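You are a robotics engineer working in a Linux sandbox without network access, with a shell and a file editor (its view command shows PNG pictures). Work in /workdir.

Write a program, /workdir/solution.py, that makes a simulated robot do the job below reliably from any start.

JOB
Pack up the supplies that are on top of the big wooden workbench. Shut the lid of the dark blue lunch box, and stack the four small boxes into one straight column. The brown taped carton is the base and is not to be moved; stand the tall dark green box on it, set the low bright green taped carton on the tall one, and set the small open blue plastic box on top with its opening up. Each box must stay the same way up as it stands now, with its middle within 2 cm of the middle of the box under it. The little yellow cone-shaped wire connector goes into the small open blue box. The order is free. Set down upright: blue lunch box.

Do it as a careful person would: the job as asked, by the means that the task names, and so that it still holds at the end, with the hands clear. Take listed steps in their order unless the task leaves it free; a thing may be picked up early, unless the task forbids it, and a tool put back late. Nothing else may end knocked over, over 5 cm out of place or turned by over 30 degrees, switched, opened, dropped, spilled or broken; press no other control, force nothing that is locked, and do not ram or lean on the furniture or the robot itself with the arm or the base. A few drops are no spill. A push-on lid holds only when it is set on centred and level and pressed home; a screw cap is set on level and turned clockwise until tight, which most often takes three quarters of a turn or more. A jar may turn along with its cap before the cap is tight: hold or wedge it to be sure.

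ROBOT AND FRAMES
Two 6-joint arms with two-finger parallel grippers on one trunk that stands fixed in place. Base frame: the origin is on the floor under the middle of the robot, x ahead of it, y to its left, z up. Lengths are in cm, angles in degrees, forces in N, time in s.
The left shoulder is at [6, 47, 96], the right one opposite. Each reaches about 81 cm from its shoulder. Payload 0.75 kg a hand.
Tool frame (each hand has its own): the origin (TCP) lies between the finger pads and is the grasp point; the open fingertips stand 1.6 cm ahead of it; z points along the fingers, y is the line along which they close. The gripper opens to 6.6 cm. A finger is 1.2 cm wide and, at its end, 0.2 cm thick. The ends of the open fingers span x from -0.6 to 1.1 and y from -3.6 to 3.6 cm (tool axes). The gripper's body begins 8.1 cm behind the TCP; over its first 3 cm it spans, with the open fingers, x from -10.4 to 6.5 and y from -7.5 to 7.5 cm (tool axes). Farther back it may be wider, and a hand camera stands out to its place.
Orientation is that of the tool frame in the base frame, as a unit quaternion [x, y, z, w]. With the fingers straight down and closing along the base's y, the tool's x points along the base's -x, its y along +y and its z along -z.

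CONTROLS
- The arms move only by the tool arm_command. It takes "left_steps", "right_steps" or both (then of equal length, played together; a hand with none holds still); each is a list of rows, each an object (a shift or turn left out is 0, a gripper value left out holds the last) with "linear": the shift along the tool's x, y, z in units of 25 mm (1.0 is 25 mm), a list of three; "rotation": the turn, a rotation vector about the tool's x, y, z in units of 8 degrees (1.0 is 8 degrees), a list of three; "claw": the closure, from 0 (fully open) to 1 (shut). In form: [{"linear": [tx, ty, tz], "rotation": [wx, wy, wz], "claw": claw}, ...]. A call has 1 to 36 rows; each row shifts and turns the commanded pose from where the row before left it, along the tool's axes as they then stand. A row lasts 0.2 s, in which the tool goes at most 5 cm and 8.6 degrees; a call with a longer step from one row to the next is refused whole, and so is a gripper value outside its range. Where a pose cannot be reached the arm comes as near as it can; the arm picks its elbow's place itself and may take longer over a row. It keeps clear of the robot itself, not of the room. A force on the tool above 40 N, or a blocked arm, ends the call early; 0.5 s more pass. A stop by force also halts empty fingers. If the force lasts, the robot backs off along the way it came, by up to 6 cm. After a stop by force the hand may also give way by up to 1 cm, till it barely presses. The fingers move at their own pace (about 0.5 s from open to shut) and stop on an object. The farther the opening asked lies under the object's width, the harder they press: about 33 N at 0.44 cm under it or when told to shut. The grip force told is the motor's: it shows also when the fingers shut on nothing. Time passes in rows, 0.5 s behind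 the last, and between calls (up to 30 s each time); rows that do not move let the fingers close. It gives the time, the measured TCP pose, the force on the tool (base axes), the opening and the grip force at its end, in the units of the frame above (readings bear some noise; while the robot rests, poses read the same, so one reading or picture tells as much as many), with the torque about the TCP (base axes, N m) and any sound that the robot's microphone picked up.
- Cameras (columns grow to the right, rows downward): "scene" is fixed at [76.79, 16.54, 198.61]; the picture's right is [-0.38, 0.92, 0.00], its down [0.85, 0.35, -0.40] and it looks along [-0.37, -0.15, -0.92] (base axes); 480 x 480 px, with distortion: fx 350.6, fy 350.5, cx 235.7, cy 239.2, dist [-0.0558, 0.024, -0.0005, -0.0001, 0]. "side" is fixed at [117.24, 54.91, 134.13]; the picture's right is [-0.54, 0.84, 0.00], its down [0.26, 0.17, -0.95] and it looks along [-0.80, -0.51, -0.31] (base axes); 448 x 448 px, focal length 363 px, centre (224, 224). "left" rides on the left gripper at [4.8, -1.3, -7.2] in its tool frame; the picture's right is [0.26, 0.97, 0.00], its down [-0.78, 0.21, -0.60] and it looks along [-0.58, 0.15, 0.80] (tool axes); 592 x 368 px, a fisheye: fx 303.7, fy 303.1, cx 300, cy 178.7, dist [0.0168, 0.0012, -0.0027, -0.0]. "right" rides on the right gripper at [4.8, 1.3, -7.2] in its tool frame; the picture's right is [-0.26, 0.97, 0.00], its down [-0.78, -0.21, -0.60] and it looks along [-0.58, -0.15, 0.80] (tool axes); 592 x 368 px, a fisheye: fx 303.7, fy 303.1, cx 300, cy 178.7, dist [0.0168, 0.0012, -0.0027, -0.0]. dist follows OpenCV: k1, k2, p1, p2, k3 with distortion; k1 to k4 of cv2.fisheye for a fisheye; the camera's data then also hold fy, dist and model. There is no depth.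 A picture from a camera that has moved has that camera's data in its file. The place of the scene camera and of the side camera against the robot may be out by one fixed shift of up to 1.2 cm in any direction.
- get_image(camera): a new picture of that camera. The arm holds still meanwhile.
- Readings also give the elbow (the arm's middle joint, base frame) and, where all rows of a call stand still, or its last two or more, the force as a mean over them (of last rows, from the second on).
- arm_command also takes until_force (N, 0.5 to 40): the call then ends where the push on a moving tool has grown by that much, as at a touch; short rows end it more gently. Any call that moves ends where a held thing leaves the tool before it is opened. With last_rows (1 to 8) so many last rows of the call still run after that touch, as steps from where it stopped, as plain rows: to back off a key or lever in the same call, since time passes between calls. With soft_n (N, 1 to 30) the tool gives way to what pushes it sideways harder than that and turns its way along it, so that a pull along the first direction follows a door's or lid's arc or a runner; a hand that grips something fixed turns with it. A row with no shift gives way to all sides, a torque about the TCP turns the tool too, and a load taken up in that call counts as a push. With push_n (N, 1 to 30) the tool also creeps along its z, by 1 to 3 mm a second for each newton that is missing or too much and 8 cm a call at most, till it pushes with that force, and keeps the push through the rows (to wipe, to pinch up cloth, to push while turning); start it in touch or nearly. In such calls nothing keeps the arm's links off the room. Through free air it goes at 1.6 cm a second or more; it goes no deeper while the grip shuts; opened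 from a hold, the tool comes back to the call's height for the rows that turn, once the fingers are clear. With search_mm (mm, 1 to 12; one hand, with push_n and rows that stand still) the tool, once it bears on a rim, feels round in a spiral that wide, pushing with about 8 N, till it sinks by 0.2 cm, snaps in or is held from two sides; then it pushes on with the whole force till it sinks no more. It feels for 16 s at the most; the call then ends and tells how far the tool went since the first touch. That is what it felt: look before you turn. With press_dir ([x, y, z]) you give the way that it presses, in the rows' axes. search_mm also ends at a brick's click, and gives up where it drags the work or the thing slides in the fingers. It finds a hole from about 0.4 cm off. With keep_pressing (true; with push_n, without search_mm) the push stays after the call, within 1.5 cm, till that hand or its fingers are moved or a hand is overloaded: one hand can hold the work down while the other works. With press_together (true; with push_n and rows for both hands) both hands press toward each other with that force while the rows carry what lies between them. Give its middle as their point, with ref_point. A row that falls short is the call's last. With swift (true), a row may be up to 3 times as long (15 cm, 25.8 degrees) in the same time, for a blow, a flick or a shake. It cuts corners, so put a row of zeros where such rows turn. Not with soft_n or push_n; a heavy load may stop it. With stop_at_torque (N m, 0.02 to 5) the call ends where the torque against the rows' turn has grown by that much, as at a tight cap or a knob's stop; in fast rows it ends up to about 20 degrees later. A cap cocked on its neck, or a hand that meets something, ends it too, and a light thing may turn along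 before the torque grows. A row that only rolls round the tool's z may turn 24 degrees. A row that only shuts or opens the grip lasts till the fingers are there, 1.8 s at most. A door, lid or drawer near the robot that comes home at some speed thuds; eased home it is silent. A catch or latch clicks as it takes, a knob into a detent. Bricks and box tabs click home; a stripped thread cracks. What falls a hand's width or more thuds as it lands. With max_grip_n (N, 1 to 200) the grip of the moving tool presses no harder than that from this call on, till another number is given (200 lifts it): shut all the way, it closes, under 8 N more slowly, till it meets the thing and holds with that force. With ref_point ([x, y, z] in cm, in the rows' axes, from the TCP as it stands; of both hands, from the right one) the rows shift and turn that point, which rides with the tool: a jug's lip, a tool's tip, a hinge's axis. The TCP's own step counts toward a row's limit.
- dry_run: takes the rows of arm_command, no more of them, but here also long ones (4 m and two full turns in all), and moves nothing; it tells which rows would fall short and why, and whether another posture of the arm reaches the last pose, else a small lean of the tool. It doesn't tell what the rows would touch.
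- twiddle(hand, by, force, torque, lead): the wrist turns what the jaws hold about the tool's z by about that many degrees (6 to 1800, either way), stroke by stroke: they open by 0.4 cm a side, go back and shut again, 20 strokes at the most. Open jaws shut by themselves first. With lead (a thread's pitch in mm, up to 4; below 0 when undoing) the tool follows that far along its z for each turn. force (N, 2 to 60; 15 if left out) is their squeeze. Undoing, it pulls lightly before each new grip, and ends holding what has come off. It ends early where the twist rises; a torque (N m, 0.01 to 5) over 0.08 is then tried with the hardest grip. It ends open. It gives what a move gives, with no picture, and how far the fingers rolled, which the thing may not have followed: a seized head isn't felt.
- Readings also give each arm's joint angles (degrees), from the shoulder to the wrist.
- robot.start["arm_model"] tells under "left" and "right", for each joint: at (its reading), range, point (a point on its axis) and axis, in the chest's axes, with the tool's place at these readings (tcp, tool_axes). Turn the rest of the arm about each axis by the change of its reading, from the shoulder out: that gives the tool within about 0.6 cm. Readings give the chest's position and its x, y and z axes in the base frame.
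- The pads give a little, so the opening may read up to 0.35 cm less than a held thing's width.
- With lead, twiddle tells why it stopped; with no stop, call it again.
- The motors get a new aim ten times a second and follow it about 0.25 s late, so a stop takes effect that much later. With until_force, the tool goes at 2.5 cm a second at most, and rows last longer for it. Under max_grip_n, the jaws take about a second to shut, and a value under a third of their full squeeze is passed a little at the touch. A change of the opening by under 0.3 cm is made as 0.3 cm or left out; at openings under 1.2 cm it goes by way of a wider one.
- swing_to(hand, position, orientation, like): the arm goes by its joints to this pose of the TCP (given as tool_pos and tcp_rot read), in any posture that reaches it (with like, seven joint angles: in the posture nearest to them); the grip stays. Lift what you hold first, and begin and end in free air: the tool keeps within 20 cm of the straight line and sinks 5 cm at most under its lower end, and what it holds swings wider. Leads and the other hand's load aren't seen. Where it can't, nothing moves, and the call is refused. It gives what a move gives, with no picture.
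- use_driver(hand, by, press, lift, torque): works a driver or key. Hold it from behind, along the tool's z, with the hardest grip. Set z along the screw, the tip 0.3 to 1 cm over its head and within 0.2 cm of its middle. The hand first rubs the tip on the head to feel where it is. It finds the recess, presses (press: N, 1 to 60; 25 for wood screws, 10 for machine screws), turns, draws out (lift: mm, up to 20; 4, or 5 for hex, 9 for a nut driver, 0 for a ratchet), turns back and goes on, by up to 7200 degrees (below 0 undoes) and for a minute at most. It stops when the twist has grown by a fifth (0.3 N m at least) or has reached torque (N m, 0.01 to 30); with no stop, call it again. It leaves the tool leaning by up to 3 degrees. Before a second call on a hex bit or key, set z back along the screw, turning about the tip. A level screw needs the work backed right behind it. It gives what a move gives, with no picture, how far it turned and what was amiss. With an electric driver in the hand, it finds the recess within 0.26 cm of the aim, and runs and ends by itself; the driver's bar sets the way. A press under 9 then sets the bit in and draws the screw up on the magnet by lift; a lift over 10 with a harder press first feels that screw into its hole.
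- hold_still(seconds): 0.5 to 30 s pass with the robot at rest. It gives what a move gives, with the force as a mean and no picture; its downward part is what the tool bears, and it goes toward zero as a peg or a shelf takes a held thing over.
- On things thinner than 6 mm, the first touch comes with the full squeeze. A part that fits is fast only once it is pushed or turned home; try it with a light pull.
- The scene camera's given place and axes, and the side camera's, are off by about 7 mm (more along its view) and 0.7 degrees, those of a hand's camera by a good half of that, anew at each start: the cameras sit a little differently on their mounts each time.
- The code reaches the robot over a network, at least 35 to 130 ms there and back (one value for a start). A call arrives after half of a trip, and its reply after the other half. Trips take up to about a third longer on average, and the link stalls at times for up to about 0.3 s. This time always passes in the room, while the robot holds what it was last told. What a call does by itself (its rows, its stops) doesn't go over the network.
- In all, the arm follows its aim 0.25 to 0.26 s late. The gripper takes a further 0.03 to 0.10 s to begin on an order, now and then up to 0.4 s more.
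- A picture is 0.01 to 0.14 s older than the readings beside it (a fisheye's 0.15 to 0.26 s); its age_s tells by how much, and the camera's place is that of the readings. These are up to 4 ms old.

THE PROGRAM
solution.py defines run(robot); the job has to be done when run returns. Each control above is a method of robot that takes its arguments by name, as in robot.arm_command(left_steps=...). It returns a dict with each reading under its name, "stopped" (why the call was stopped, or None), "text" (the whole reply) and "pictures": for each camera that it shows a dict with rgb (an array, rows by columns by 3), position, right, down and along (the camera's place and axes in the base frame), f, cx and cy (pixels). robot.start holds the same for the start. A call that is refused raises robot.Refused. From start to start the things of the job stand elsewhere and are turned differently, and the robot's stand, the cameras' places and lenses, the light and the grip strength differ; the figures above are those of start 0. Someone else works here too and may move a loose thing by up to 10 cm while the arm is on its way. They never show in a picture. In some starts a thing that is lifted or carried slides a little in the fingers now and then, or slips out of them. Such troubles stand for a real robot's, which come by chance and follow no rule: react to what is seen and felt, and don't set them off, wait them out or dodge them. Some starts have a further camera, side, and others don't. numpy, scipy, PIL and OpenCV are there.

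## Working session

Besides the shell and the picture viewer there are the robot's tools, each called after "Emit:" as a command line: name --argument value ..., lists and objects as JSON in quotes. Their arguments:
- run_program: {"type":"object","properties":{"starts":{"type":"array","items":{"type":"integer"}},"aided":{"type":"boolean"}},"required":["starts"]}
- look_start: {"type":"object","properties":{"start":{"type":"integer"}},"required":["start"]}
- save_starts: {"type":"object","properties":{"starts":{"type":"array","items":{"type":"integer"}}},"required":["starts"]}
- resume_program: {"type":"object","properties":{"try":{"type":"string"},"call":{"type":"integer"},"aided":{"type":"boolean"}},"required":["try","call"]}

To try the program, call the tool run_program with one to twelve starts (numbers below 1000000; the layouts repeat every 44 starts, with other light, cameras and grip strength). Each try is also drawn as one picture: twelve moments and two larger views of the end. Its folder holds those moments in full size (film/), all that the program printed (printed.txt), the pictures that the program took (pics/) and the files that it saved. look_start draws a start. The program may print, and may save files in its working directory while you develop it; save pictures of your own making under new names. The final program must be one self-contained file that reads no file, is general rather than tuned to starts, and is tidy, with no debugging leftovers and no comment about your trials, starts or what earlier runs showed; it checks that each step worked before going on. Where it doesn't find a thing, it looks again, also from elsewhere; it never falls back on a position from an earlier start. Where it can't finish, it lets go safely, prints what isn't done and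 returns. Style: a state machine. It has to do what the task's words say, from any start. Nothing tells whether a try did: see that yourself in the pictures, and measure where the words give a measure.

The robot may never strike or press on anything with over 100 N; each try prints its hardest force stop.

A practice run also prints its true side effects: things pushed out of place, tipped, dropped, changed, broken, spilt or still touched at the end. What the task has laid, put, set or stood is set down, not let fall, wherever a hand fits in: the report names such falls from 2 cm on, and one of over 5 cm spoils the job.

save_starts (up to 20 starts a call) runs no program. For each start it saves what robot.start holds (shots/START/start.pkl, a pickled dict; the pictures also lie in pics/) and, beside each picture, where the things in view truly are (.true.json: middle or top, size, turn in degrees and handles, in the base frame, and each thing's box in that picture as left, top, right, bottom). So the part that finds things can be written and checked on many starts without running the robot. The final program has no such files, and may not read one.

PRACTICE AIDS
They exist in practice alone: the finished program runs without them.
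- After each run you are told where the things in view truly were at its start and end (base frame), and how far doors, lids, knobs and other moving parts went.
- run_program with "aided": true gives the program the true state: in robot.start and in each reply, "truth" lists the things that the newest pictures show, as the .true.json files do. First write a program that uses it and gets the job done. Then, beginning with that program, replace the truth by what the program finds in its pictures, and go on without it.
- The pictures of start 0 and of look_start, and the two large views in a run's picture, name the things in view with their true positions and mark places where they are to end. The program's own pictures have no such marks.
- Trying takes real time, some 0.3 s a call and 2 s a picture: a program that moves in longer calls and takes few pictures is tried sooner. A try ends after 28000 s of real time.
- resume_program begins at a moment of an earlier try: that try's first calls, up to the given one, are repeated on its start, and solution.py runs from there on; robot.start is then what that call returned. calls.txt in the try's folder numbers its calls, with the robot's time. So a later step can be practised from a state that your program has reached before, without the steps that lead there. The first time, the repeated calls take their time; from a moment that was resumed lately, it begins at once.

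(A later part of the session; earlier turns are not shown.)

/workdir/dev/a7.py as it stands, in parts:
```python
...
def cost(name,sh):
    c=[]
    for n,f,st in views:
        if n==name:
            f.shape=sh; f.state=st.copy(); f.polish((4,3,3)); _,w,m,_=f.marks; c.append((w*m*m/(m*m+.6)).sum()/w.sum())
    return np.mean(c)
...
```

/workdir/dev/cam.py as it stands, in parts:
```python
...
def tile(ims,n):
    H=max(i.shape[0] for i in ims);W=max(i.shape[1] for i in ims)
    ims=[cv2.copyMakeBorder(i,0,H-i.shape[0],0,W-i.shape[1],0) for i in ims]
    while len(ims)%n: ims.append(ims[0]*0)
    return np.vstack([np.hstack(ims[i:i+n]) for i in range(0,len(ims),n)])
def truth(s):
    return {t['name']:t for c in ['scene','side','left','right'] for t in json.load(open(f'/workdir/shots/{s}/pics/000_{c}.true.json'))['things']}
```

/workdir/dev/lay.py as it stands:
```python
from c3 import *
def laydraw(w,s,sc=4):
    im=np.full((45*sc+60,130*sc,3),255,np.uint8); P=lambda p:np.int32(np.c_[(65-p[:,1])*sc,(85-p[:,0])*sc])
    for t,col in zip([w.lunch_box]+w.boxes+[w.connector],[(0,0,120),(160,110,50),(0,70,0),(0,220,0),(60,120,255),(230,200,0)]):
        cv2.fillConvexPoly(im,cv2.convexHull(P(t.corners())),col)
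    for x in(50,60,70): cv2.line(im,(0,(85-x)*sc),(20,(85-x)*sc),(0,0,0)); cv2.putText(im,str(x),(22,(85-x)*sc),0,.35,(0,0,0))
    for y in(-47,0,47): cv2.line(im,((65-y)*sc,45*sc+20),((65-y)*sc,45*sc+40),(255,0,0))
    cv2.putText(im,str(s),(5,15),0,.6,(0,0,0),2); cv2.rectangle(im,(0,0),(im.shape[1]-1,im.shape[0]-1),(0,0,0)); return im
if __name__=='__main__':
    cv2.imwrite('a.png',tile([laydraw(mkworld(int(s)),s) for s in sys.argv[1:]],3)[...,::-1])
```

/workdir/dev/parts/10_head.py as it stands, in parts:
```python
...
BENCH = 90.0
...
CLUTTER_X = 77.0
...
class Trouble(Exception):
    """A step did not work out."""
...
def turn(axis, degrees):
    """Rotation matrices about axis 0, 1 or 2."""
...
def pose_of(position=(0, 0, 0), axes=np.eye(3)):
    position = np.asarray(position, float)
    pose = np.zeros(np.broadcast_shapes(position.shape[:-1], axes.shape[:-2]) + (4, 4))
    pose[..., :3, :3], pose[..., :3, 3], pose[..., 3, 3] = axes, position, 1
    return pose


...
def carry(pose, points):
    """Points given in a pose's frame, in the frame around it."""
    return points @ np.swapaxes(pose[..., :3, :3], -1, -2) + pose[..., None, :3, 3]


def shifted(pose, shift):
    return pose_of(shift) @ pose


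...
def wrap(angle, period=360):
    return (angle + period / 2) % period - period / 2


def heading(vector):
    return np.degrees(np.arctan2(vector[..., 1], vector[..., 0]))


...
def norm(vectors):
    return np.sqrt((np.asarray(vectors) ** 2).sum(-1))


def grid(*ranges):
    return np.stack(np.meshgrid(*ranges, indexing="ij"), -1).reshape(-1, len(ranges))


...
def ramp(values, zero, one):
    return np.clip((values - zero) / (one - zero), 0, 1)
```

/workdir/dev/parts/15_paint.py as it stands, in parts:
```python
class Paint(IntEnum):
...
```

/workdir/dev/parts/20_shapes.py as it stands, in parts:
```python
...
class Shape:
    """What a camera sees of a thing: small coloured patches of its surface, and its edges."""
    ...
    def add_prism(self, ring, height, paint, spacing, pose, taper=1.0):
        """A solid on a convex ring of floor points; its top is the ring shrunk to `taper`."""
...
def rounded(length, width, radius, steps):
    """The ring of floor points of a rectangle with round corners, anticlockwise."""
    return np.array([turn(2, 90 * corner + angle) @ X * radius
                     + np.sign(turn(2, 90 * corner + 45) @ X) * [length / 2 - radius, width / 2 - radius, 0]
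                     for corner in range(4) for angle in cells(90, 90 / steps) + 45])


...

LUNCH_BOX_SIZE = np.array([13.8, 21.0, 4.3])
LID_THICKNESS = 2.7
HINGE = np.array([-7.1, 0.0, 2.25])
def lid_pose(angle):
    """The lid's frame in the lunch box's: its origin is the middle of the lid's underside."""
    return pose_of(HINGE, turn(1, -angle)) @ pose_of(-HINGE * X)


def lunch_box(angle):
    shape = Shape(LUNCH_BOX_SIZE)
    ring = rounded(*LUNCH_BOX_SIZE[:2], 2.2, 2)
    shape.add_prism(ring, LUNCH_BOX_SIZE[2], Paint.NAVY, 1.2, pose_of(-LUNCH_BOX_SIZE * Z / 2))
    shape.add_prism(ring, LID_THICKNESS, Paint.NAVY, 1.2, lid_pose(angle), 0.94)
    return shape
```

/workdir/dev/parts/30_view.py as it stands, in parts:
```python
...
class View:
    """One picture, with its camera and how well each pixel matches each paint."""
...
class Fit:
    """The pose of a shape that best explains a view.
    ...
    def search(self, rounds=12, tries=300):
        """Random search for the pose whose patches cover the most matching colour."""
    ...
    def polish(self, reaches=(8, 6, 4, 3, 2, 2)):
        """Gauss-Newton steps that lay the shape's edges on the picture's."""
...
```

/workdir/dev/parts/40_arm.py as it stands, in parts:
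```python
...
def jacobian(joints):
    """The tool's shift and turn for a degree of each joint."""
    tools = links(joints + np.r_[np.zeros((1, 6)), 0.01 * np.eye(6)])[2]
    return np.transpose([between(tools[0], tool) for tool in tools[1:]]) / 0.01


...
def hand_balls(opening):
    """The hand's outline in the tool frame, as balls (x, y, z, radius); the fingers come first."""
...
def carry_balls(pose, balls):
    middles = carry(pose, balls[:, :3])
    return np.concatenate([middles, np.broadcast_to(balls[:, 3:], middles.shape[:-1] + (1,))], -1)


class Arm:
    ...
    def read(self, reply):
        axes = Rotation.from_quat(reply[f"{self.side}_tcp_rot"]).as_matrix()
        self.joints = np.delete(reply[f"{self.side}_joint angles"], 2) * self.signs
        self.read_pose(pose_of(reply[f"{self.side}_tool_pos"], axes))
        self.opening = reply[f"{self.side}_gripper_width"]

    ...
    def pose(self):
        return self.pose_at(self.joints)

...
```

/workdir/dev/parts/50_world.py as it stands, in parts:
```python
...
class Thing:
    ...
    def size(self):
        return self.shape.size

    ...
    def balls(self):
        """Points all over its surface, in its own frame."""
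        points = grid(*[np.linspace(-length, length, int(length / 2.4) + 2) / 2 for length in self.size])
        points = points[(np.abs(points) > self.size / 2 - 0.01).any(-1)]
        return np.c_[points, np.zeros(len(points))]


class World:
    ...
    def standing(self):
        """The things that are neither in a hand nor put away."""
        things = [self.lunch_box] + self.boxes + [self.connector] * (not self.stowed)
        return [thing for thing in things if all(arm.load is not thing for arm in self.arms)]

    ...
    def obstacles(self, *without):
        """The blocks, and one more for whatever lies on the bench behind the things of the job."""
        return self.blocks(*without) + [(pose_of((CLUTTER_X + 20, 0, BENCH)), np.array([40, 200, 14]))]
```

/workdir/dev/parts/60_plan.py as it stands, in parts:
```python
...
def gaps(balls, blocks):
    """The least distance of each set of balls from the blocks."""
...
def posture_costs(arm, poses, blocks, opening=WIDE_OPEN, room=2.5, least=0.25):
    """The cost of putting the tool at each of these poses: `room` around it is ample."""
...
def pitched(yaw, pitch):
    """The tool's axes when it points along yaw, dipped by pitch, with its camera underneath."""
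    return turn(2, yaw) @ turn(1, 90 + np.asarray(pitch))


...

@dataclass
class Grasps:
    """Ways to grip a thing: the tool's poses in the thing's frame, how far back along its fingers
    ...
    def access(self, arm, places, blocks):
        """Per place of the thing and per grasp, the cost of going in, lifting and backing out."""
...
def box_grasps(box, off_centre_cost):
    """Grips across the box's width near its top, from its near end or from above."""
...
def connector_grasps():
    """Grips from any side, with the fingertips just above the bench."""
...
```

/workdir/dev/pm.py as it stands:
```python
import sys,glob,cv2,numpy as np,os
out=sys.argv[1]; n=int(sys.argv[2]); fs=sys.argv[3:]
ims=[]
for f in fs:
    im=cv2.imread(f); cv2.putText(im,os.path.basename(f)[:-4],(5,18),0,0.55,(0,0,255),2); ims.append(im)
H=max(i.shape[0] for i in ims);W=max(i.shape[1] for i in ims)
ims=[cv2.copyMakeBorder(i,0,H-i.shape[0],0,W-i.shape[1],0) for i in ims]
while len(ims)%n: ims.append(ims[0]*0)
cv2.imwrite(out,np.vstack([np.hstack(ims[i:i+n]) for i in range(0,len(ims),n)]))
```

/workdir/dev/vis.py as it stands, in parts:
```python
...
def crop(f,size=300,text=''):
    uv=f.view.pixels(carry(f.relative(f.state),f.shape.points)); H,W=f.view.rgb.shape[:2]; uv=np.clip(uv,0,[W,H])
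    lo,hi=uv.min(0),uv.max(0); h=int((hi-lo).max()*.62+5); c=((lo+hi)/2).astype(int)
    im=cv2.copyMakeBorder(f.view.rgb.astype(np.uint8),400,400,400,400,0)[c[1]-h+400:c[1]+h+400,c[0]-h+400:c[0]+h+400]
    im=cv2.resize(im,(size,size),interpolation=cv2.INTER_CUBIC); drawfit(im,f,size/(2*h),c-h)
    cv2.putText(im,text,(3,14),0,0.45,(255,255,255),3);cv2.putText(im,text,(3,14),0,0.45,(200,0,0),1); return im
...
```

View /workdir/runs/012_start0/film.png

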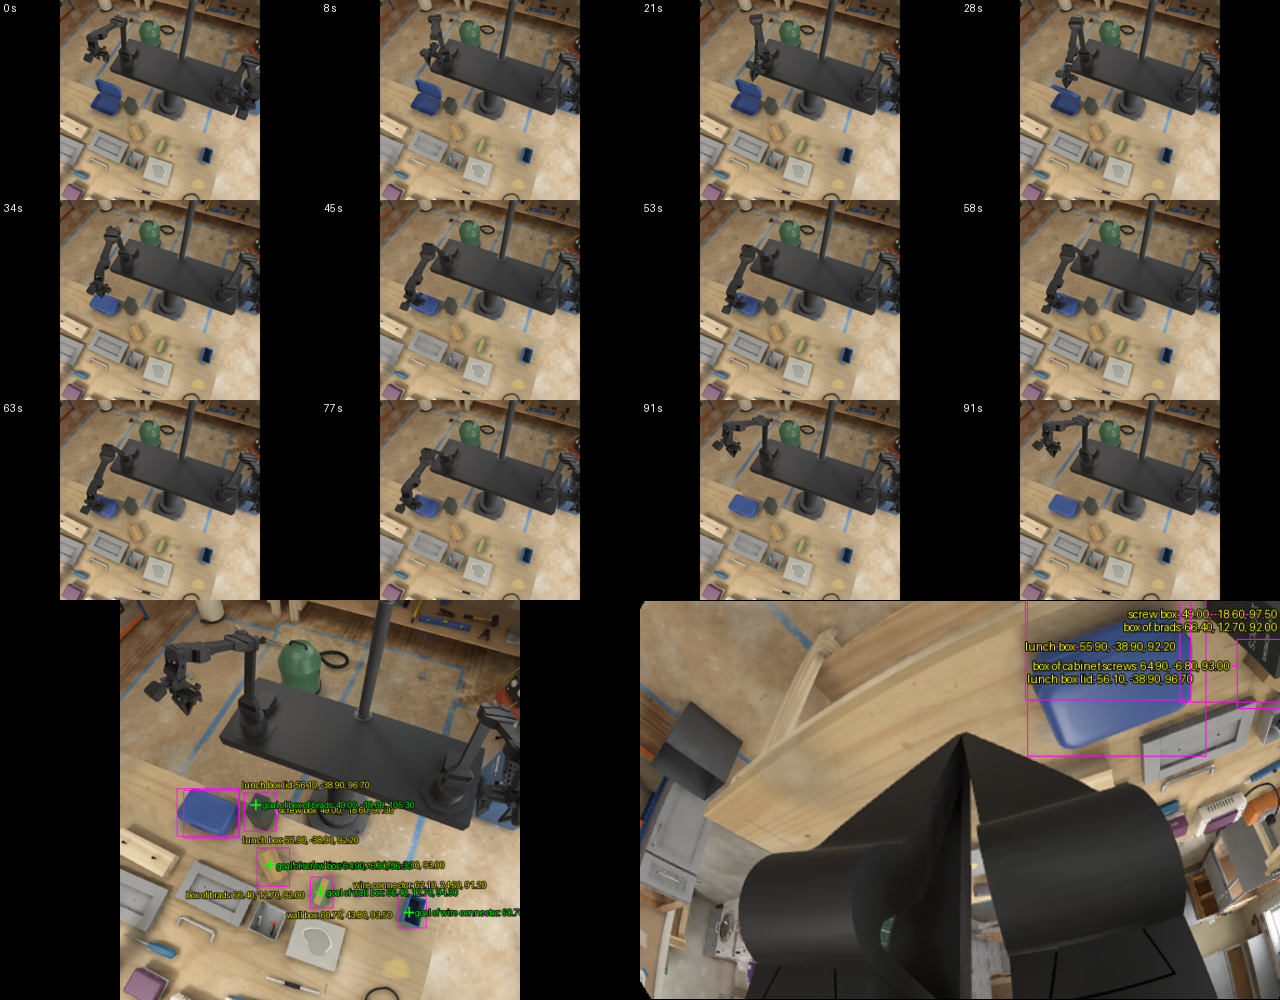

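```bash
cd /workdir/dev; cat > f1.py <<'E'
from vis import *
np.set_printoptions(linewidth=200,suppress=True,precision=2)
D=pickle.load(open('../runs/011_start27/D.pkl','rb'))
T=[];L=[]
for tag,d2,d4,q,aim,F,M in D:
    J=jacobian(q); tau=J[:3].T@F*0.573+J[3:].T@M; T.append(tau); L.append(q-aim)
T=np.array(T);L=np.array(L)
for j in range(6):
    a,b=np.polyfit(T[:24,j],L[:24,j],1); print(j,'deg/Nm',a.round(2),b.round(2),'tau std',T[:24,j].std().round(2),'res',(L[:24,j]-a*T[:24,j]-b).std().round(2),'tall-empty',(T[24:,j].mean()-T[:24,j].mean()).round(2),(L[24:,j].mean()-L[:24,j].mean()).round(2))
print(np.c_[T[:,[1,2,4]],L[:,[1,2,4]]][:12])
E
python3 f1.py; grep -n "heard" ../runs/012_start0/calls.txt | head -3; python3 - <<'E'
import pickle
s=pickle.load(open('/workdir/shots/0/start.pkl','rb')); print(s.keys())
E
```

```text
0 deg/Nm 0.01 -0.06 tau std 0.46 res 0.04 tall-empty 0.23 -0.16
1 deg/Nm 0.23 1.39 tau std 2.62 res 0.76 tall-empty 2.28 0.84
2 deg/Nm 0.12 0.33 tau std 3.63 res 0.28 tall-empty 1.21 0.0
3 deg/Nm -7.82 0.54 tau std 0.06 res 1.47 tall-empty 0.02 0.18
4 deg/Nm -0.08 0.32 tau std 1.86 res 0.3 tall-empty 0.21 0.49
5 deg/Nm 10.72 -0.56 tau std 0.06 res 1.39 tall-empty -0.02 -0.11
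[[ 4.35  3.92  1.35  2.    0.78  0.12]
 [-3.25 -3.1  -1.02  0.16 -0.09  0.71]
 [ 1.39 -3.07 -1.12  2.06 -0.21  0.86]
 [ 0.25  4.14  1.6   0.17  0.87  0.28]
 [ 3.82  2.52  0.75  2.08  0.63  0.22]
 [ 0.82 -3.85 -1.39  1.9   0.18  0.02]
 [ 4.58  3.23  0.99  2.2   0.77  0.24]
 [-2.89 -2.66 -0.93  0.28 -0.12  0.59]
 [ 0.34 -4.38 -2.45  2.33 -0.14  0.53]
 [ 1.44  5.04  2.67  0.3   0.86  0.17]
 [ 2.97  0.4  -0.48  2.33  0.48 -0.05]
 [ 0.64 -4.09 -2.32  2.08  0.2   0.29]]
dict_keys(['stopped', 'text', 'time_s', 'left_tool_pos', 'left_tcp_rot', 'left_ft_force', 'left_moment', 'left_gripper_width', 'left_finger_force', 'left_joint angles', 'left_elbow', 'right_tool_pos', 'right_tcp_rot', 'right_ft_force', 'right_moment', 'right_gripper_width', 'right_finger_force', 'right_joint angles', 'right_elbow', 'chest position', 'chest axes', 'pictures', 'arm_model'])
```

```bash
cd /workdir/dev; cat > g1.py <<'E'
from vis import *
np.set_printoptions(linewidth=200,suppress=True,precision=2)
def load(f):
    d=json.load(open(f[:-4]+'.json')); d['rgb']=cv2.imread(f)[...,::-1]; return d
if __name__=='__main__':
  fs=sorted(glob.glob('../runs/012_start0/pics/*scene.png')); print(json.load(open(fs[0][:-4]+'.json')))
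  ims=[]
  for f,x in ((fs[1],53.66),(fs[-1],55.6)):
    v=View(load(f))
    for a in (0,45,80,105):
        ft=Fit(v,lunch_box(a),pose_of((x,-37.5,92.15)),[.7,.7,0,0,0,5]).search(8,120).polish((3,2,2)); print(f[-13:],a,ft.pose[:3,3],'%.2f %.2f'%(ft.fill,ft.outline)); ims.append(crop(ft,250,str(a)))
  cv2.imwrite('a.png',tile(ims,4)[...,::-1])
E
python3 g1.py; python3 pm.py b.png 2 ../runs/012_start0/fit00[57].jpg; python3 - <<'E'
import cv2,numpy as np
a=cv2.imread('/workdir/dev/a.png');b=cv2.imread('/workdir/dev/b.png');a=cv2.copyMakeBorder(a,0,0,0,b.shape[1]-a.shape[1],0);cv2.imwrite('/workdir/dev/a.png',np.vstack([a,b]))
E
```

```text
{'position': [76.79, 16.54, 198.61], 'right': [-0.3807, 0.9247, 0.0], 'down': [0.8467, 0.3486, -0.402], 'along': [-0.3717, -0.1531, -0.9156], 'f': 350.6, 'cx': 235.7, 'cy': 239.2, 'fy': 350.5, 'dist': [-0.0558, 0.024, -0.0005, -0.0001, 0], 'model': 'radial', 'age_s': 0.094}
003_scene.png 0 [ 53.24 -37.56  92.15] 0.94 0.52
003_scene.png 45 [ 52.78 -37.92  92.15] 0.88 0.18
003_scene.png 80 [ 51.44 -37.6   92.15] 0.93 0.29
003_scene.png 105 [ 53.67 -37.53  92.15] 0.94 0.70
052_scene.png 0 [ 55.13 -37.75  92.15] 0.97 0.55
052_scene.png 45 [ 55.63 -38.13  92.15] 0.85 0.26
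052_scene.png 80 [ 56.27 -38.42  92.15] 0.79 0.26
052_scene.png 105 [ 55.73 -38.1   92.15] 0.58 0.22
```

View /workdir/dev/a.png

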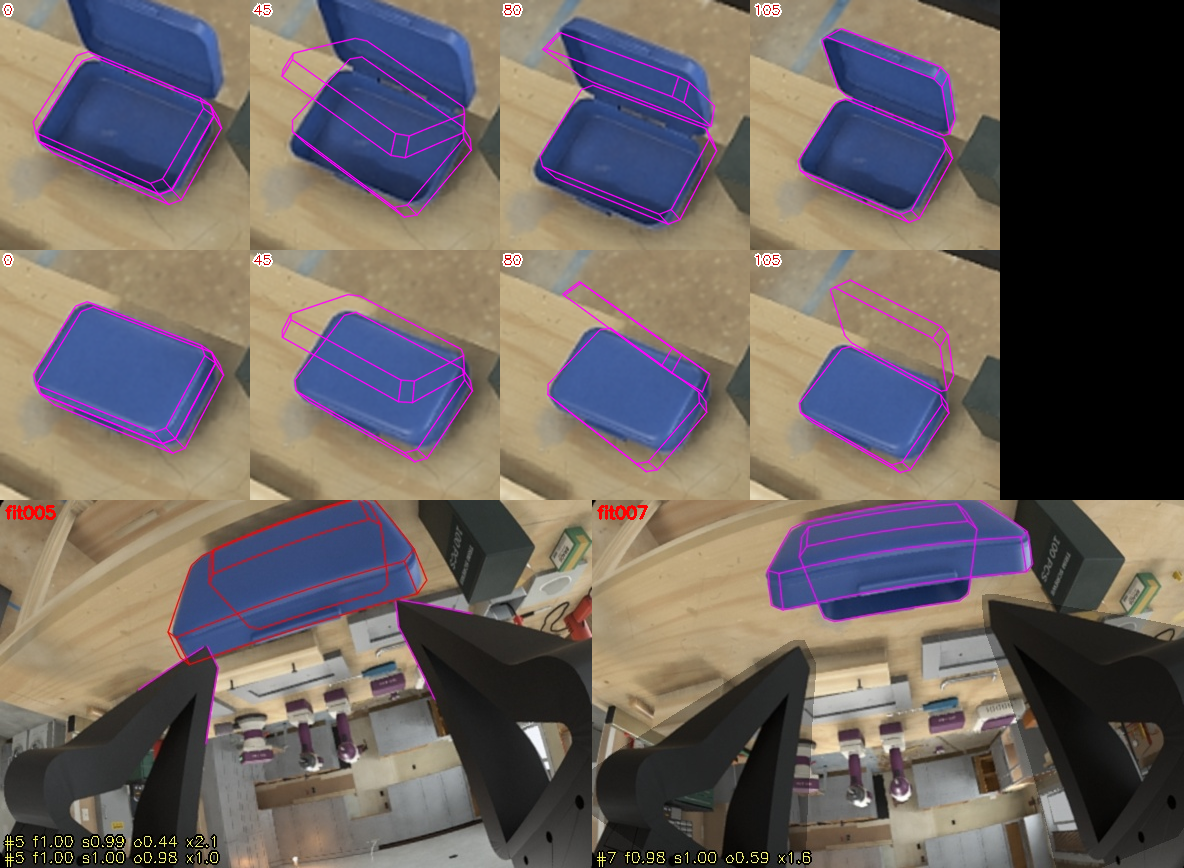

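```bash
cd /workdir/dev; cat > g2.py <<'E'
from g1 import *
fs=sorted(glob.glob('../runs/012_start0/pics/*scene.png'))
def lb(angle,t1,t2,th,sz):
    shape = Shape(LUNCH_BOX_SIZE); ring = rounded(*(LUNCH_BOX_SIZE[:2]+sz), 2.2, 2)
    shape.add_prism(ring, LUNCH_BOX_SIZE[2], Paint.NAVY, 1.2, pose_of(LUNCH_BOX_SIZE * Z / 2,turn(0,180)),t1)
    shape.add_prism(ring, th, Paint.NAVY, 1.2, lid_pose(angle), t2); return shape
V=[(View(load(fs[1])),105,(53.66,-37.5)),(View(load(fs[-1])),0,(55.3,-37.6))]
for s in (3,7,12,20):
    st=pickle.load(open(f'../shots/{s}/start.pkl','rb')); pv=truth(s)['lunch box lid']['pivot']; v=View(st['pictures']['scene'])
    f=Fit(v,lunch_box(105),pose_of((pv[0]+7.1,pv[1],92.15)),[2,2,0,0,0,5]).search(10,200); V.append((v,105,f.pose[:2,3]))
for t1,t2,th,sz in [(1,.94,2.7,0),(.94,.94,2.7,0),(.9,.94,2.7,0),(.86,.94,2.7,0),(.9,.9,2.7,0),(.9,.9,2.7,.3),(.86,.86,2.7,.3),(.9,.94,2.4,0)]:
    print(t1,t2,th,sz,[round(Fit(v,lb(a,t1,t2,th,sz),pose_of((*p,92.15)),[.7,.7,0,0,0,5]).search(8,120).polish((3,2,2)).outline.item(),2) for v,a,p in V])
E
python3 g2.py
```

```text
1 0.94 2.7 0 [0.7, 0.55, 0.74, 0.8, 0.93, 0.77]
0.94 0.94 2.7 0 [0.85, 0.61, 0.84, 0.89, 0.93, 0.9]
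0.9 0.94 2.7 0 [0.87, 0.57, 0.84, 0.9, 0.93, 0.89]
0.86 0.94 2.7 0 [0.8, 0.55, 0.79, 0.84, 0.93, 0.81]
0.9 0.9 2.7 0 [0.93, 0.47, 0.86, 0.89, 0.92, 0.9]
0.9 0.9 2.7 0.3 [0.82, 0.67, 0.83, 0.89, 0.93, 0.95]
0.86 0.86 2.7 0.3 [0.81, 0.59, 0.88, 0.82, 0.84, 0.81]
0.9 0.94 2.4 0 [0.95, 0.58, 0.93, 0.89, 0.9, 0.91]
```

```bash
cd /workdir/dev; sed -i 's/^for t1,t2,th,sz in .*/for t1,t2,th,sz in [(.9,.92,2.4,.15),(.9,.92,2.4,.3),(.9,.94,2.2,.2),(.9,.96,2.1,.2),(.92,.96,2.2,0),(.88,.94,2.3,.3),(.9,.97,2.0,.1)]:/' g2.py; python3 g2.py
```

```text
0.9 0.92 2.4 0.15 [0.9, 0.68, 0.94, 0.82, 0.82, 0.9]
0.9 0.92 2.4 0.3 [0.86, 0.7, 0.89, 0.79, 0.84, 0.89]
0.9 0.94 2.2 0.2 [0.87, 0.69, 0.92, 0.8, 0.82, 0.85]
0.9 0.96 2.1 0.2 [0.86, 0.71, 0.92, 0.79, 0.91, 0.85]
0.92 0.96 2.2 0 [0.93, 0.64, 0.93, 0.84, 0.94, 0.87]
0.88 0.94 2.3 0.3 [0.88, 0.69, 0.88, 0.78, 0.84, 0.86]
0.9 0.97 2.0 0.1 [0.89, 0.57, 0.93, 0.81, 0.84, 0.85]
```

```bash
cd /workdir/dev; python3 - <<'E'
p='parts/20_shapes.py'; s=open(p).read()
s=s.replace("np.array([13.8, 21.0, 4.3])","np.array([13.9, 21.1, 4.3])").replace("LID_THICKNESS = 2.7","LID_THICKNESS = 2.4")
s=s.replace("pose_of(-LUNCH_BOX_SIZE * Z / 2))","pose_of(LUNCH_BOX_SIZE * Z / 2, turn(0, 180)), 0.9)").replace("lid_pose(angle), 0.94)","lid_pose(angle), 0.92)")
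s=s.replace("return shape\n\n\n\ndef rounded","return shape\n\n\ndef rounded")
open(p,'w').write(s)
E
(python3 c3.py 0 22 > /tmp/a.txt &  python3 c3.py 22 44 > /tmp/b.txt; wait); cat /tmp/a.txt /tmp/b.txt | cut -c1-230; python3 lay.py 5 41 16 20 28 29 36 24 26 17 33 4 9 10 19 23 35 37
```

```text
 0 l p70 tip2.2 c2.3 | r p12 u0.0 q114> 60 c0.0 | l p32 u0.0 q 57> 58@[54  6]+15 r p28 u3.6 q 61> 51 c3.7 | l p24 u0.0 q116> 68@[54  3]+0 r p12 u3.9 q 58> 57 c1.4 8s
 1 l p60 tip1.7 c1.8 | r p12 u0.0 q 58> 79 c0.3 | l p28 u2.4 q120> 61 c3.0 | l p24 u1.3 q120> 63 c0.3 4s
 2 l p70 tip2.7 c3.1 | r p16 u0.0 q 90> 64 c0.4 | l p32 u0.0 q 81> 61 c1.6 | l p24 u1.3 q107> 62 c0.1 1s
 3 l p90 tip1.7 c2.0 | r p12 u0.0 q 81> 71 c0.0 | l p28 u2.4 q 79> 44 c4.0 | l p12 u3.9 q126> 57 c1.4 3s
 4 l p40 tip3.2 c3.9 | r p24 u0.0 q 58> 92 c0.1 | l p32 u0.0 q 60> 60@[53  6]+15 r p28 u1.2 q 55> 81 c1.6 | l p28 u0.0 q 94> 61@[53  6]+15 r p24 u1.3 q 57> 75 c0.2 7s
 5 l p70 tip3.2 c3.5 | r p12 u1.1 q 63> 53 c1.2 !!! no arm can take the bright green carton to the column 1s
 6 l p70 tip1.7 c2.1 | r p20 u0.0 q125> 73 c0.0 | r p28 u1.2 q 48> 56 c2.1 | l p24 u0.0 q113> 58@[54  0]+0 r p24 u1.3 q 61> 61 c0.4 3s
 7 l p70 tip1.7 c2.0 | r p12 u0.0 q 93> 62 c0.0 | l p28 u3.6 q112> 46 c4.6 | l p12 u3.9 q130> 53 c1.8 5s
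 8 l p40 tip2.7 c3.3 | r p16 u0.0 q106> 67 c0.3 | l p28 u1.2 q 92> 57 c1.9 | l p12 u1.3 q111> 62 c0.5 1s
 9 l p70 tip3.2 c3.6 | r p12 u1.1 q 88> 56 c0.6 | l p28 u3.6 q107> 43 c5.4 | l p12 u3.9 q111> 50 c2.1 4s
10 l p90 tip4.2 c4.5 | r p12 u1.1 q 89> 54 c1.0 | l p28 u3.6 q 94> 47 c4.4 | l p12 u3.9 q109> 54 c1.6 2s
11 l p90 tip1.7 c1.9 | r p12 u2.2 q 90> 49 c1.7 | l p32 u2.4 q 93> 58 c3.4 | l p24 u1.3 q124> 62 c0.3 2s
12 l p80 tip2.7 c2.8 | r p12 u1.1 q 53> 60 c1.0 | l p28 u3.6 q106> 46 c4.7 | l p12 u3.9 q119> 53 c1.8 2s
13 l p90 tip2.2 c2.3 | r p12 u1.1 q 76> 59 c0.5 | l p32 u2.4 q 88> 53 c4.2 | l p12 u1.3 q119> 59 c0.6 3s
14 l p70 tip2.2 c1.7 | r p12 u0.0 q 75> 58 c0.1 | l p32 u0.0 q100> 73@[48  0]-90 r p28 u3.6 q 82> 46 c4.2 | l p28 u0.0 q121> 70@[54  9]+15 r p12 u3.9 q 57> 53 c1.8 9s
15 l p40 tip2.2 c1.6 | r p28 u0.0 q 86> 67 c0.0 | l p32 u0.0 q 66> 62@[50  0]+0 r p28 u1.2 q 67> 59 c1.4 | l p40 u0.0 q127> 67@[50  3]+0 r p16 u1.3 q 59> 59 c0.5 9s
16 l p40 tip2.2 c1.7 | r p12 u0.0 q115> 57 c0.1 !!! no arm can take the bright green carton to the column 2s
17 !!! no arm can take the wire connector to the open box 0s
18 l p80 tip2.2 c1.6 | l p12 u0.0 q 74> 65 c0.1 | l p80 u2.4 q 53> 53@[63 30]-45 l p32 u1.2 q 96> 57 c2.2 | l p16 u1.3 q130> 62 c0.4 2s
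19 l p60 tip4.2 c4.3 | r p12 u0.0 q114> 62 c0.1 | r p28 u3.6 q 40> 54 c5.5 | l p24 u0.0 q 92> 68@[54  3]+0 r p12 u3.9 q 58> 59 c1.2 6s
20 l p70 tip1.7 c2.2 | r p12 u0.0 q 69> 67 c0.0 !!! no arm can take the bright green carton to the column 3s
21 l p50 tip2.2 c1.8 | r p20 u0.0 q 83> 75 c0.0 | r p28 u1.2 q 57> 59 c1.5 | l p28 u0.0 q111> 59@[54  6]+15 r p16 u1.3 q 59> 60 c0.5 3s
22 l p40 tip2.2 c2.6 | r p12 u0.0 q 61> 61 c0.5 | l p32 u0.0 q 90> 54@[56 12]+30 r p28 u3.6 q 45> 47 c5.1 | l p16 u1.3 q114> 49@[59 12]+30 r p12 u3.9 q 49> 54 c2.2 6s
23 l p90 tip5.2 c6.0 | r p12 u0.0 q111> 60 c0.1 | r p28 u3.6 q 35> 48 c7.1 | l p24 u0.0 q 77> 66@[51  0]-90 r p12 u3.9 q 77> 55 c1.6 5s
24 l p90 tip2.2 c1.6 | r p24 u0.0 q 80> 66 c0.0 | l p28 u3.6 q108> 68 c7.2 | l p32 u0.0 q133> 61 c0.8 4s
25 l p70 tip2.2 c1.6 | r p12 u0.0 q 60> 62 c0.0 | l p32 u0.0 q108> 62 c1.7 | l p32 u1.3 q138> 58 c1.0 0s
26 l p80 tip1.7 c2.1 | r p12 u0.0 q 70> 58 c0.6 | l p28 u3.6 q 85> 39 c6.6 | l p12 u3.9 q124> 48 c2.7 4s
27 l p60 tip2.2 c1.6 | r p12 u0.0 q102> 86 c0.0 | l p28 u0.0 q 98> 58 c1.8 | l p20 u1.3 q136> 61 c1.0 1s
28 l p90 tip2.2 c1.7 | r p12 u0.0 q108> 67 c0.2 !!! no arm can take the bright green carton to the column 3s
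29 l p70 tip2.2 c1.6 | r p12 u3.4 q 61> 51 c2.5 !!! no arm can take the bright green carton to the column 2s
30 l p90 tip2.2 c1.6 | r p12 u2.2 q 73> 47 c2.4 | l p28 u3.6 q113> 50 c4.1 | l p50 u0.0 q124> 92@[54 21]-60 l p12 u3.9 q116> 56 c1.4 5s
31 l p70 tip1.7 c1.8 | r p12 u0.0 q112> 62 c0.1 | l p32 u0.0 q 70> 49@[54  9]+30 r p28 u1.2 q 54> 59 c2.0 | l p28 u0.0 q120> 61@[54 12]+30 r p16 u2.6 q 55> 63 c0.7 7s
32 l p80 tip1.7 c1.9 | r p16 u0.0 q 90> 61 c0.3 | l p36 u0.0 q112> 63@[51  6]+15 r p28 u1.2 q 59> 58 c1.7 | l p28 u0.0 q114> 59@[54  6]+15 r p16 u1.3 q 59> 63 c0.4 6s
33 !!! no arm can take the wire connector to the open box 0s
34 l p90 tip1.7 c2.0 | r p16 u0.0 q 83> 65@[51  0]+90 l p12 u0.0 q 67> 57 c0.7 | l p28 u3.6 q108> 41 c5.5 | l p12 u3.9 q129> 49 c2.4 4s
35 l p40 tip4.2 c4.2 | r p12 u0.0 q 79> 62 c0.2 | r p28 u1.2 q 58> 50 c2.3 | l p28 u0.0 q 92> 64@[51  9]-105 r p12 u2.6 q 71> 61 c0.8 3s
36 l p90 tip2.2 c2.3 | r p12 u0.0 q 72> 63 c0.3 !!! no arm can take the bright green carton to the column 3s
37 l p70 tip4.2 c4.4 | r p12 u0.0 q 81> 60 c0.1 | l p28 u1.2 q 78> 47@[58  6]+15 r p28 u3.6 q 48> 46 c5.0 | l p16 u1.3 q100> 51@[59  6]+15 r p12 u3.9 q 57> 53 c1.9 5s
38 l p90 tip2.7 c3.2 | l p12 u1.1 q 51> 61 c0.7 | l p28 u0.0 q105> 60 c1.6 | l p24 u1.3 q106> 62 c0.3 0s
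39 l p70 tip2.2 c1.6 | r p12 u0.0 q 86> 87 c0.0 | l p28 u1.2 q 53> 67@[51  6]+15 r p28 u0.0 q 54> 64 c1.4 | l p32 u0.0 q126> 63@[51  6]+15 r p24 u1.3 q 61> 64 c0.1 9s
40 l p90 tip1.7 c1.8 | r p24 u0.0 q 75> 64 c0.0 | l p28 u1.2 q 72> 48@[58  0]+0 r p28 u2.4 q 51> 56 c2.4 | l p24 u1.3 q117> 52@[58  6]+15 r p12 u2.6 q 55> 61 c0.9 4s
41 !!! no arm can take the wire connector to the open box 0s
42 l p60 tip2.2 c1.6 | r p12 u0.0 q 66> 68@[49  0]+0 l p12 u0.0 q 68> 60 c0.3 | l p28 u1.2 q111> 54 c2.0 | l p20 u2.6 q136> 58 c1.1 2s
43 l p90 tip2.2 c1.8 | r p12 u1.1 q 53> 72 c1.0 | l p28 u1.2 q 88> 54 c2.0 | l p12 u1.3 q124> 59 c0.6 1s
```

View /workdir/dev/a.png

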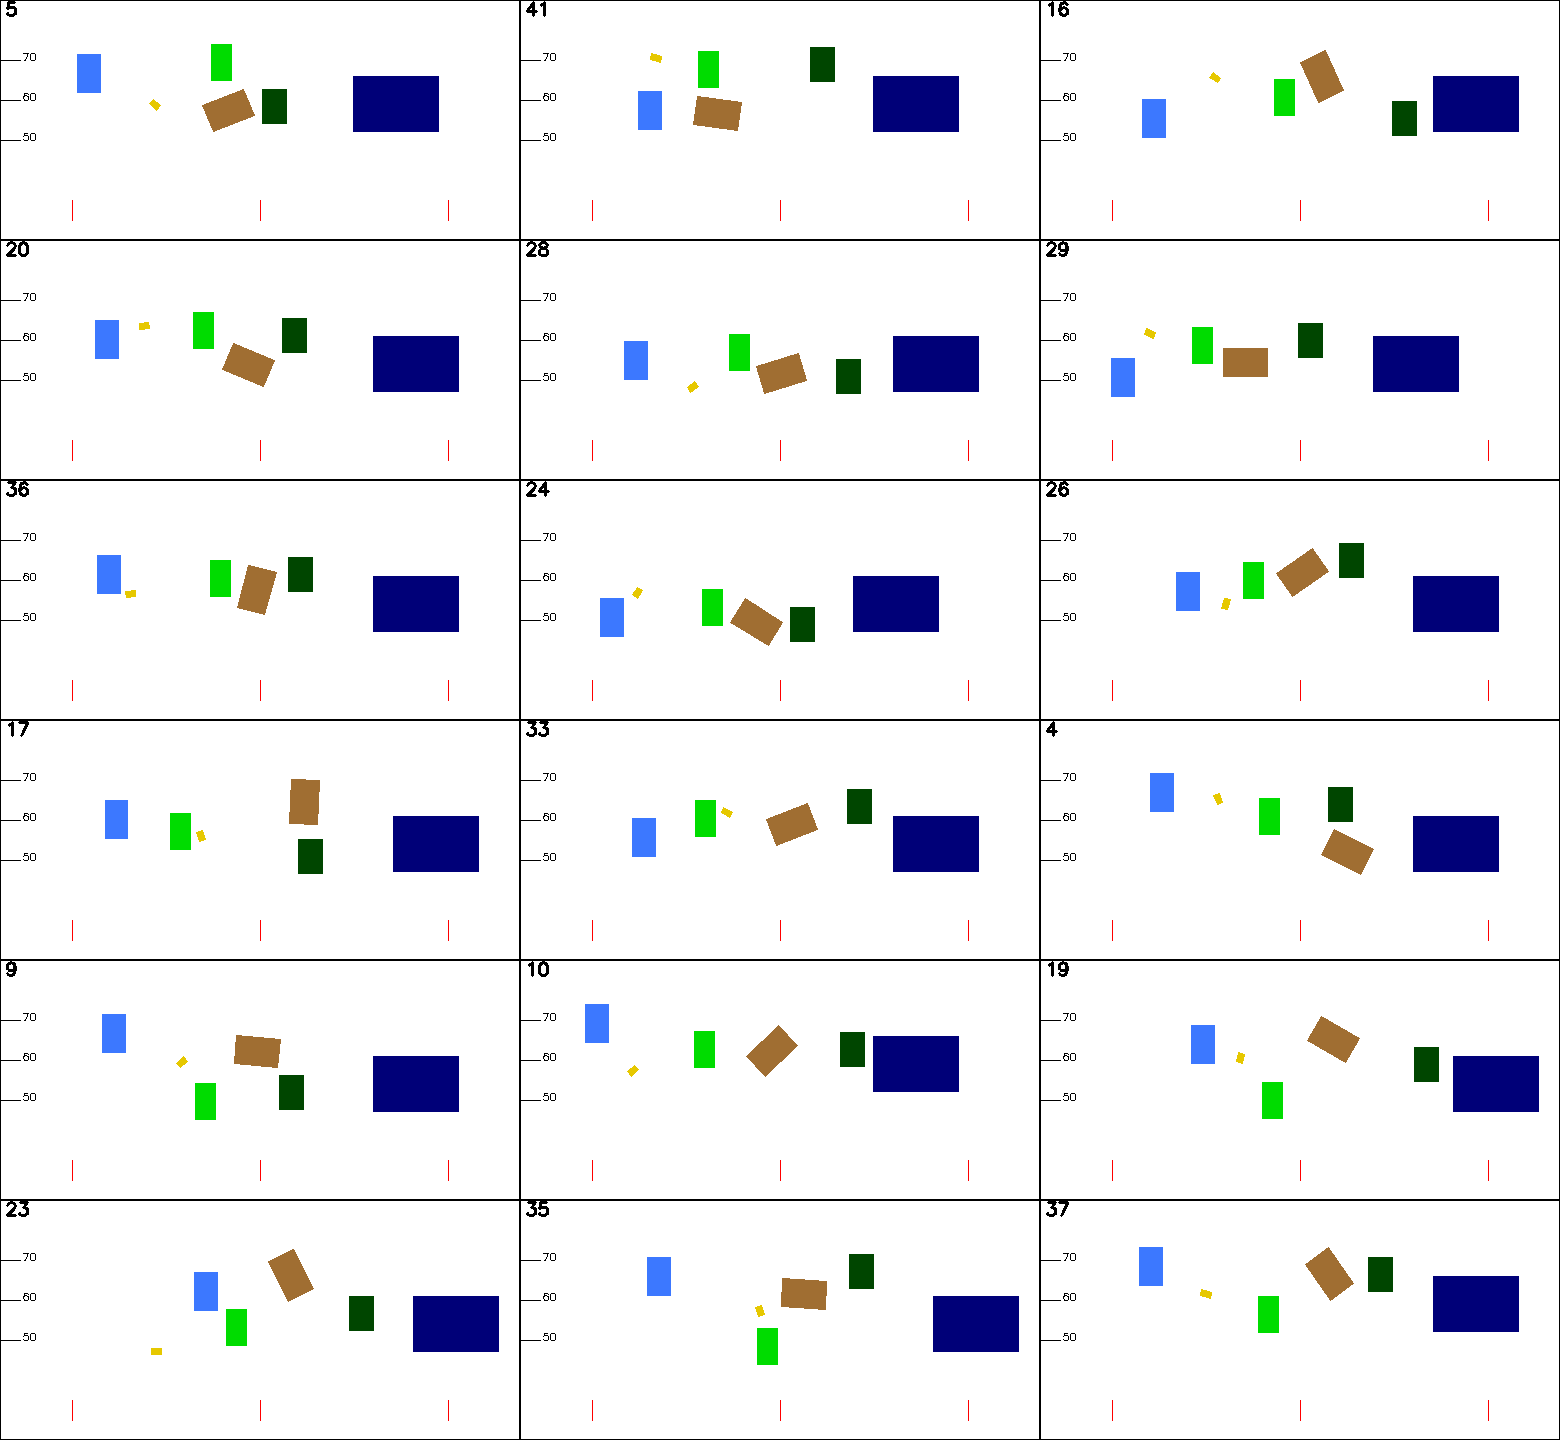

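```bash
cd /workdir/dev; python3 - <<'E'
p='parts/60_plan.py'; s=open(p).read()
a=s.index('@dataclass\nclass Transfer')
s=s[:a]+'''def drop_poses(box, away):
    """Tool poses, in the open box's frame, with the fingertips in it; and their costs.

    The hand leans from the heading `away` in that frame, or from the nearer end of the box.
    """
    end = away - wrap(away, 180)
    way, tilt, roll, along, depth = grid(np.linspace(end, away, 3), np.arange(0, 46, 7.5), [-90, 0, 90],
                                         np.arange(-1, 3.1, 1), np.arange(2.5, 5.6, 0.5)).T
    axes = pitched(way, 90 - tilt) @ turn(2, roll + way - end)
    tips = np.outer(along, turn(2, end) @ X) + np.outer(box.size[2] / 2 - depth, Z)
    poses = pose_of(tips - axes @ FINGERTIP, axes)
    fingers = hand_balls(RELEASE_OPENING)[:24, :3].reshape(6, 4, 3)
    points = carry(poses, np.linspace(fingers[0], fingers[-1], 26).reshape(-1, 3))
    room = np.maximum((box.size[:2] / 2 - 0.27 - np.abs(points[..., :2])).min(-1),
                      points[..., 2] - box.size[2] / 2).min(-1)
    costs = 1.5 * ramp(room, 0.9, 0.3) + 3 * np.maximum(4.8 - depth, 0)
    return Grasps(poses, depth + 1.8, costs, RELEASE_OPENING)[room > 0.3]


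def lid_arc(world, arm):
    """The poses in which the shut fingers push the lid over from behind, and their cost."""
    box = world.lunch_box
    angles = np.r_[105, np.arange(105, 4, -5)]
    tips = carry(box.pose @ lid_pose(angles), np.array([[3.2, 0, LID_THICKNESS]]))[:, 0]
    tips[0] -= 3.5 * box.pose[:3, 0]
    facing = heading(box.pose[:3, 0])
    radial = wrap(heading(box.middle - arm.shoulder) - facing)
    yaw, first, last = grid([0, np.clip(radial, -20, 20)], [25, 35, 45], [55, 65, 75]).T[..., None]
    axes = pitched(facing + yaw, last + (first - last) * angles / 105)
    poses = pose_of(tips - axes @ FINGERTIP, axes)
    costs = posture_costs(arm, poses, world.obstacles(box), 0).max(-1)
    costs += (np.abs(first - 35) + np.abs(last - 75))[:, 0] / 50
    return poses[costs.argmin()], costs.min()


@dataclass
class Transfer:
    """One arm takes a thing from where it stands, with one grasp, to the column or the bench."""
    cost: float
    arm: Arm
    thing: Thing
    start: np.ndarray
    grasp: Grasps
    place: np.ndarray = None
    support: Thing = None


def cheapest(options):
    return min(options, key=lambda option: option.cost)


class Planner:
    """Chooses the next transfer. A layout maps things to poses, which may be still to come."""

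    DETOUR = 2.5
    HOPELESS = 20.0

    def __init__(self, world):
        self.world = world
        self.fixed = world.obstacles(*world.boxes, world.connector)
        self.layout = {thing: thing.pose for thing in world.standing() if thing is not world.lunch_box}
        self.pending = world.boxes[len(world.column):]
        self.grasps = {box: box_grasps(box, 0.4 if box is world.open_box else 1.2) for box in self.pending}

    def blocks(self, layout, *without):
        return self.fixed + [(pose, thing.size) for thing, pose in layout.items() if thing not in without]

    def ahead(self, layout, box):
        """The layout when it is this box's turn to go on to the column."""
        layout = dict(layout)
        for earlier in self.pending[:self.pending.index(box)]:
            support = self.world.under(earlier)
            layout[earlier] = shifted(layout[support], Z * (support.size[2] + earlier.size[2]) / 2)
        return layout

    def take(self, arm, box, layout):
        """The box's pose with either end towards the hand, and the cost of each grasp on each."""
        ends = layout[box] @ pose_of(axes=turn(2, [0, 180]))
        return ends, self.grasps[box].access(arm, ends, self.blocks(layout, box)) + self.grasps[box].costs

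    def put(self, arm, box):
        """The box's poses on the column in every heading, and the cost of each grasp at each."""
        layout, support = self.ahead(self.layout, box), self.world.under(box)
        yaws = np.arange(0, 360, 7.5)
        places = shifted(layout[support] @ pose_of(axes=turn(2, yaws)), Z * (support.size[2] + box.size[2]) / 2)
        costs = self.grasps[box].access(arm, places, self.blocks(layout, box))
        return places, costs + 0.5 * np.abs(np.sin(np.radians(yaws)))[:, None]

    def stack(self, arm, box):
        (ends, take), (places, put) = self.take(arm, box, self.layout), self.put(arm, box)
        costs = take.min(0) + put.min(0)
        best = costs.argmin()
        return Transfer(costs[best], arm, box, ends[take[:, best].argmin()], self.grasps[box][best],
                        places[put[:, best].argmin()], self.world.under(box))

    def drop(self, arm, layout):
        """How the arm best reaches into the open box, and the cost."""
        box = self.world.open_box
        drops = drop_poses(box, heading(layout[box][:3, 3] - arm.shoulder) - heading(layout[box][:3, 0]))
        costs = drops.costs + 0.5 * drops.access(arm, layout[box], self.blocks(layout, box, self.world.connector))
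        return drops[costs.argmin()], costs.min()

    def fetch(self, layout):
        connector, grasps, options = self.world.connector, connector_grasps(), []
        for arm in self.world.arms:
            costs = grasps.access(arm, layout[connector], self.blocks(layout, connector)) + grasps.costs
            if np.isfinite(costs.min()):
                costs += self.drop(arm, layout)[1]
            options.append(Transfer(costs.min(), arm, connector, layout[connector], grasps[costs.argmin()]))
        return cheapest(options)

    def fetches(self, layout):
        """The connector's transfer before each of the boxes that are still to be stacked."""
        return [self.fetch(self.ahead(layout, box)) for box in self.pending]

    def hindrance(self, layout):
        """How hard the things will be to get at when their turns come."""
        costs = [min(self.take(arm, box, self.ahead(layout, box))[1].min() for arm in self.world.arms)
                 for box in self.pending]
        if self.world.connector in layout:
            costs.append(cheapest(self.fetches(layout)).cost - 2)
        return np.clip(costs, 0, self.HOPELESS).sum()

    def free_spots(self, box):
        """Poses on the bench among the things of the job, in every heading, and their costs."""
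        front = self.world.front
        x, y, yaw = grid(np.arange(front + 3, CLUTTER_X - 8, 2.5), np.arange(-45, 46, 3.0), np.arange(0, 360, 15.0)).T
        spots = pose_of(np.c_[x, y, np.full_like(x, BENCH + box.size[2] / 2)], turn(2, yaw)).reshape(-1, 24, 4, 4)
        foot = carry_balls(spots, box.balls()[box.balls()[:, 2] < 0.01 - box.size[2] / 2] + [0, 0, 1, 0])
        gap = gaps(foot, self.blocks(self.layout, box))
        return spots, np.where((foot[..., 0].min(-1) > front) & (gap > 2), 2 * ramp(gap, 5, 2), np.inf)

    def by_spot(self, arm, box, spots, blocks, costs):
        """For each spot, the best of the grasps with these costs elsewhere, and its whole cost."""
        chosen = np.argsort(costs)[:24]
        chosen = chosen[costs[chosen] <= costs.min() + 2]
        table = np.full(spots.shape[:2] + (len(chosen),), np.inf)
        if np.isfinite(costs.min()):
            facing = np.abs(wrap(heading(spots[..., :3, 0]) - heading(spots[..., :3, 3] - arm.shoulder))) < 110
            table[facing] = self.grasps[box][chosen].access(arm, spots[facing], blocks) + costs[chosen]
        return chosen[table.argmin(-1)], table.min(-1)

    def set_aside(self, box):
        """The best transfer of a box to a spot on the bench from which it can go on.

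        Its cost takes in the way on to the column and what the other things are hindered by then.
        """
        spots, costs = self.free_spots(box)
        spots[np.isinf(costs)] = np.nan
        later = self.blocks(self.ahead(self.layout, box), box)
        onward = np.min([self.by_spot(arm, box, spots, later, self.put(arm, box)[1].min(0)
                                      + self.grasps[box].costs)[1] for arm in self.world.arms], axis=0)
        costs += np.minimum(onward, np.roll(onward, 12, 1)) + self.DETOUR
        options = [Transfer(np.inf, None, box, None, None)]
        for arm in self.world.arms:
            ends, take = self.take(arm, box, self.layout)
            grasps, totals = self.by_spot(arm, box, spots, self.blocks(self.layout, box), take.min(0))
            totals += costs
            for _ in range(10):
                best = np.unravel_index(totals.argmin(), totals.shape)
                if totals[best] >= cheapest(options).cost:
                    break
                options.append(Transfer(totals[best] + self.hindrance({**self.layout, box: spots[best]}), arm, box,
                                        ends[take[:, grasps[best]].argmin()], self.grasps[box][grasps[best]],
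                                        spots[best]))
                totals[norm(spots[..., :2, 3] - spots[best][:2, 3]) < 7] = np.inf
        return cheapest(options)

    def next_transfer(self):
        world, box = self.world, self.pending[0]
        hindrance = self.hindrance(self.layout)
        if hindrance > self.DETOUR + 0.5:
            options = [self.set_aside(other) for other in self.pending]
            for option in options:
                least = min((self.put(arm, option.thing)[1] + self.grasps[option.thing].costs).min()
                            for arm in world.arms)
                option.cost -= min(least, self.HOPELESS)
            if cheapest(options).cost < hindrance:
                return cheapest(options)
        if world.connector in self.layout:
            fetches = self.fetches(self.layout)
            if np.isfinite(fetches[0].cost) and fetches[0].cost < cheapest(fetches).cost + 0.5:
                return fetches[0]
        transfer = cheapest(self.stack(arm, box) for arm in world.arms)
        if transfer.cost > self.DETOUR + 0.5:
            detour = self.set_aside(box)
            transfer = detour if detour.cost < transfer.cost + max(hindrance - 1, 0) * 0 else transfer
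        if np.isinf(transfer.cost):
            raise Trouble(f"no arm can take the {box.name} to the column")
        return transfer


'''
open(p,'w').write(s)
E
```

```text
(no output)
```

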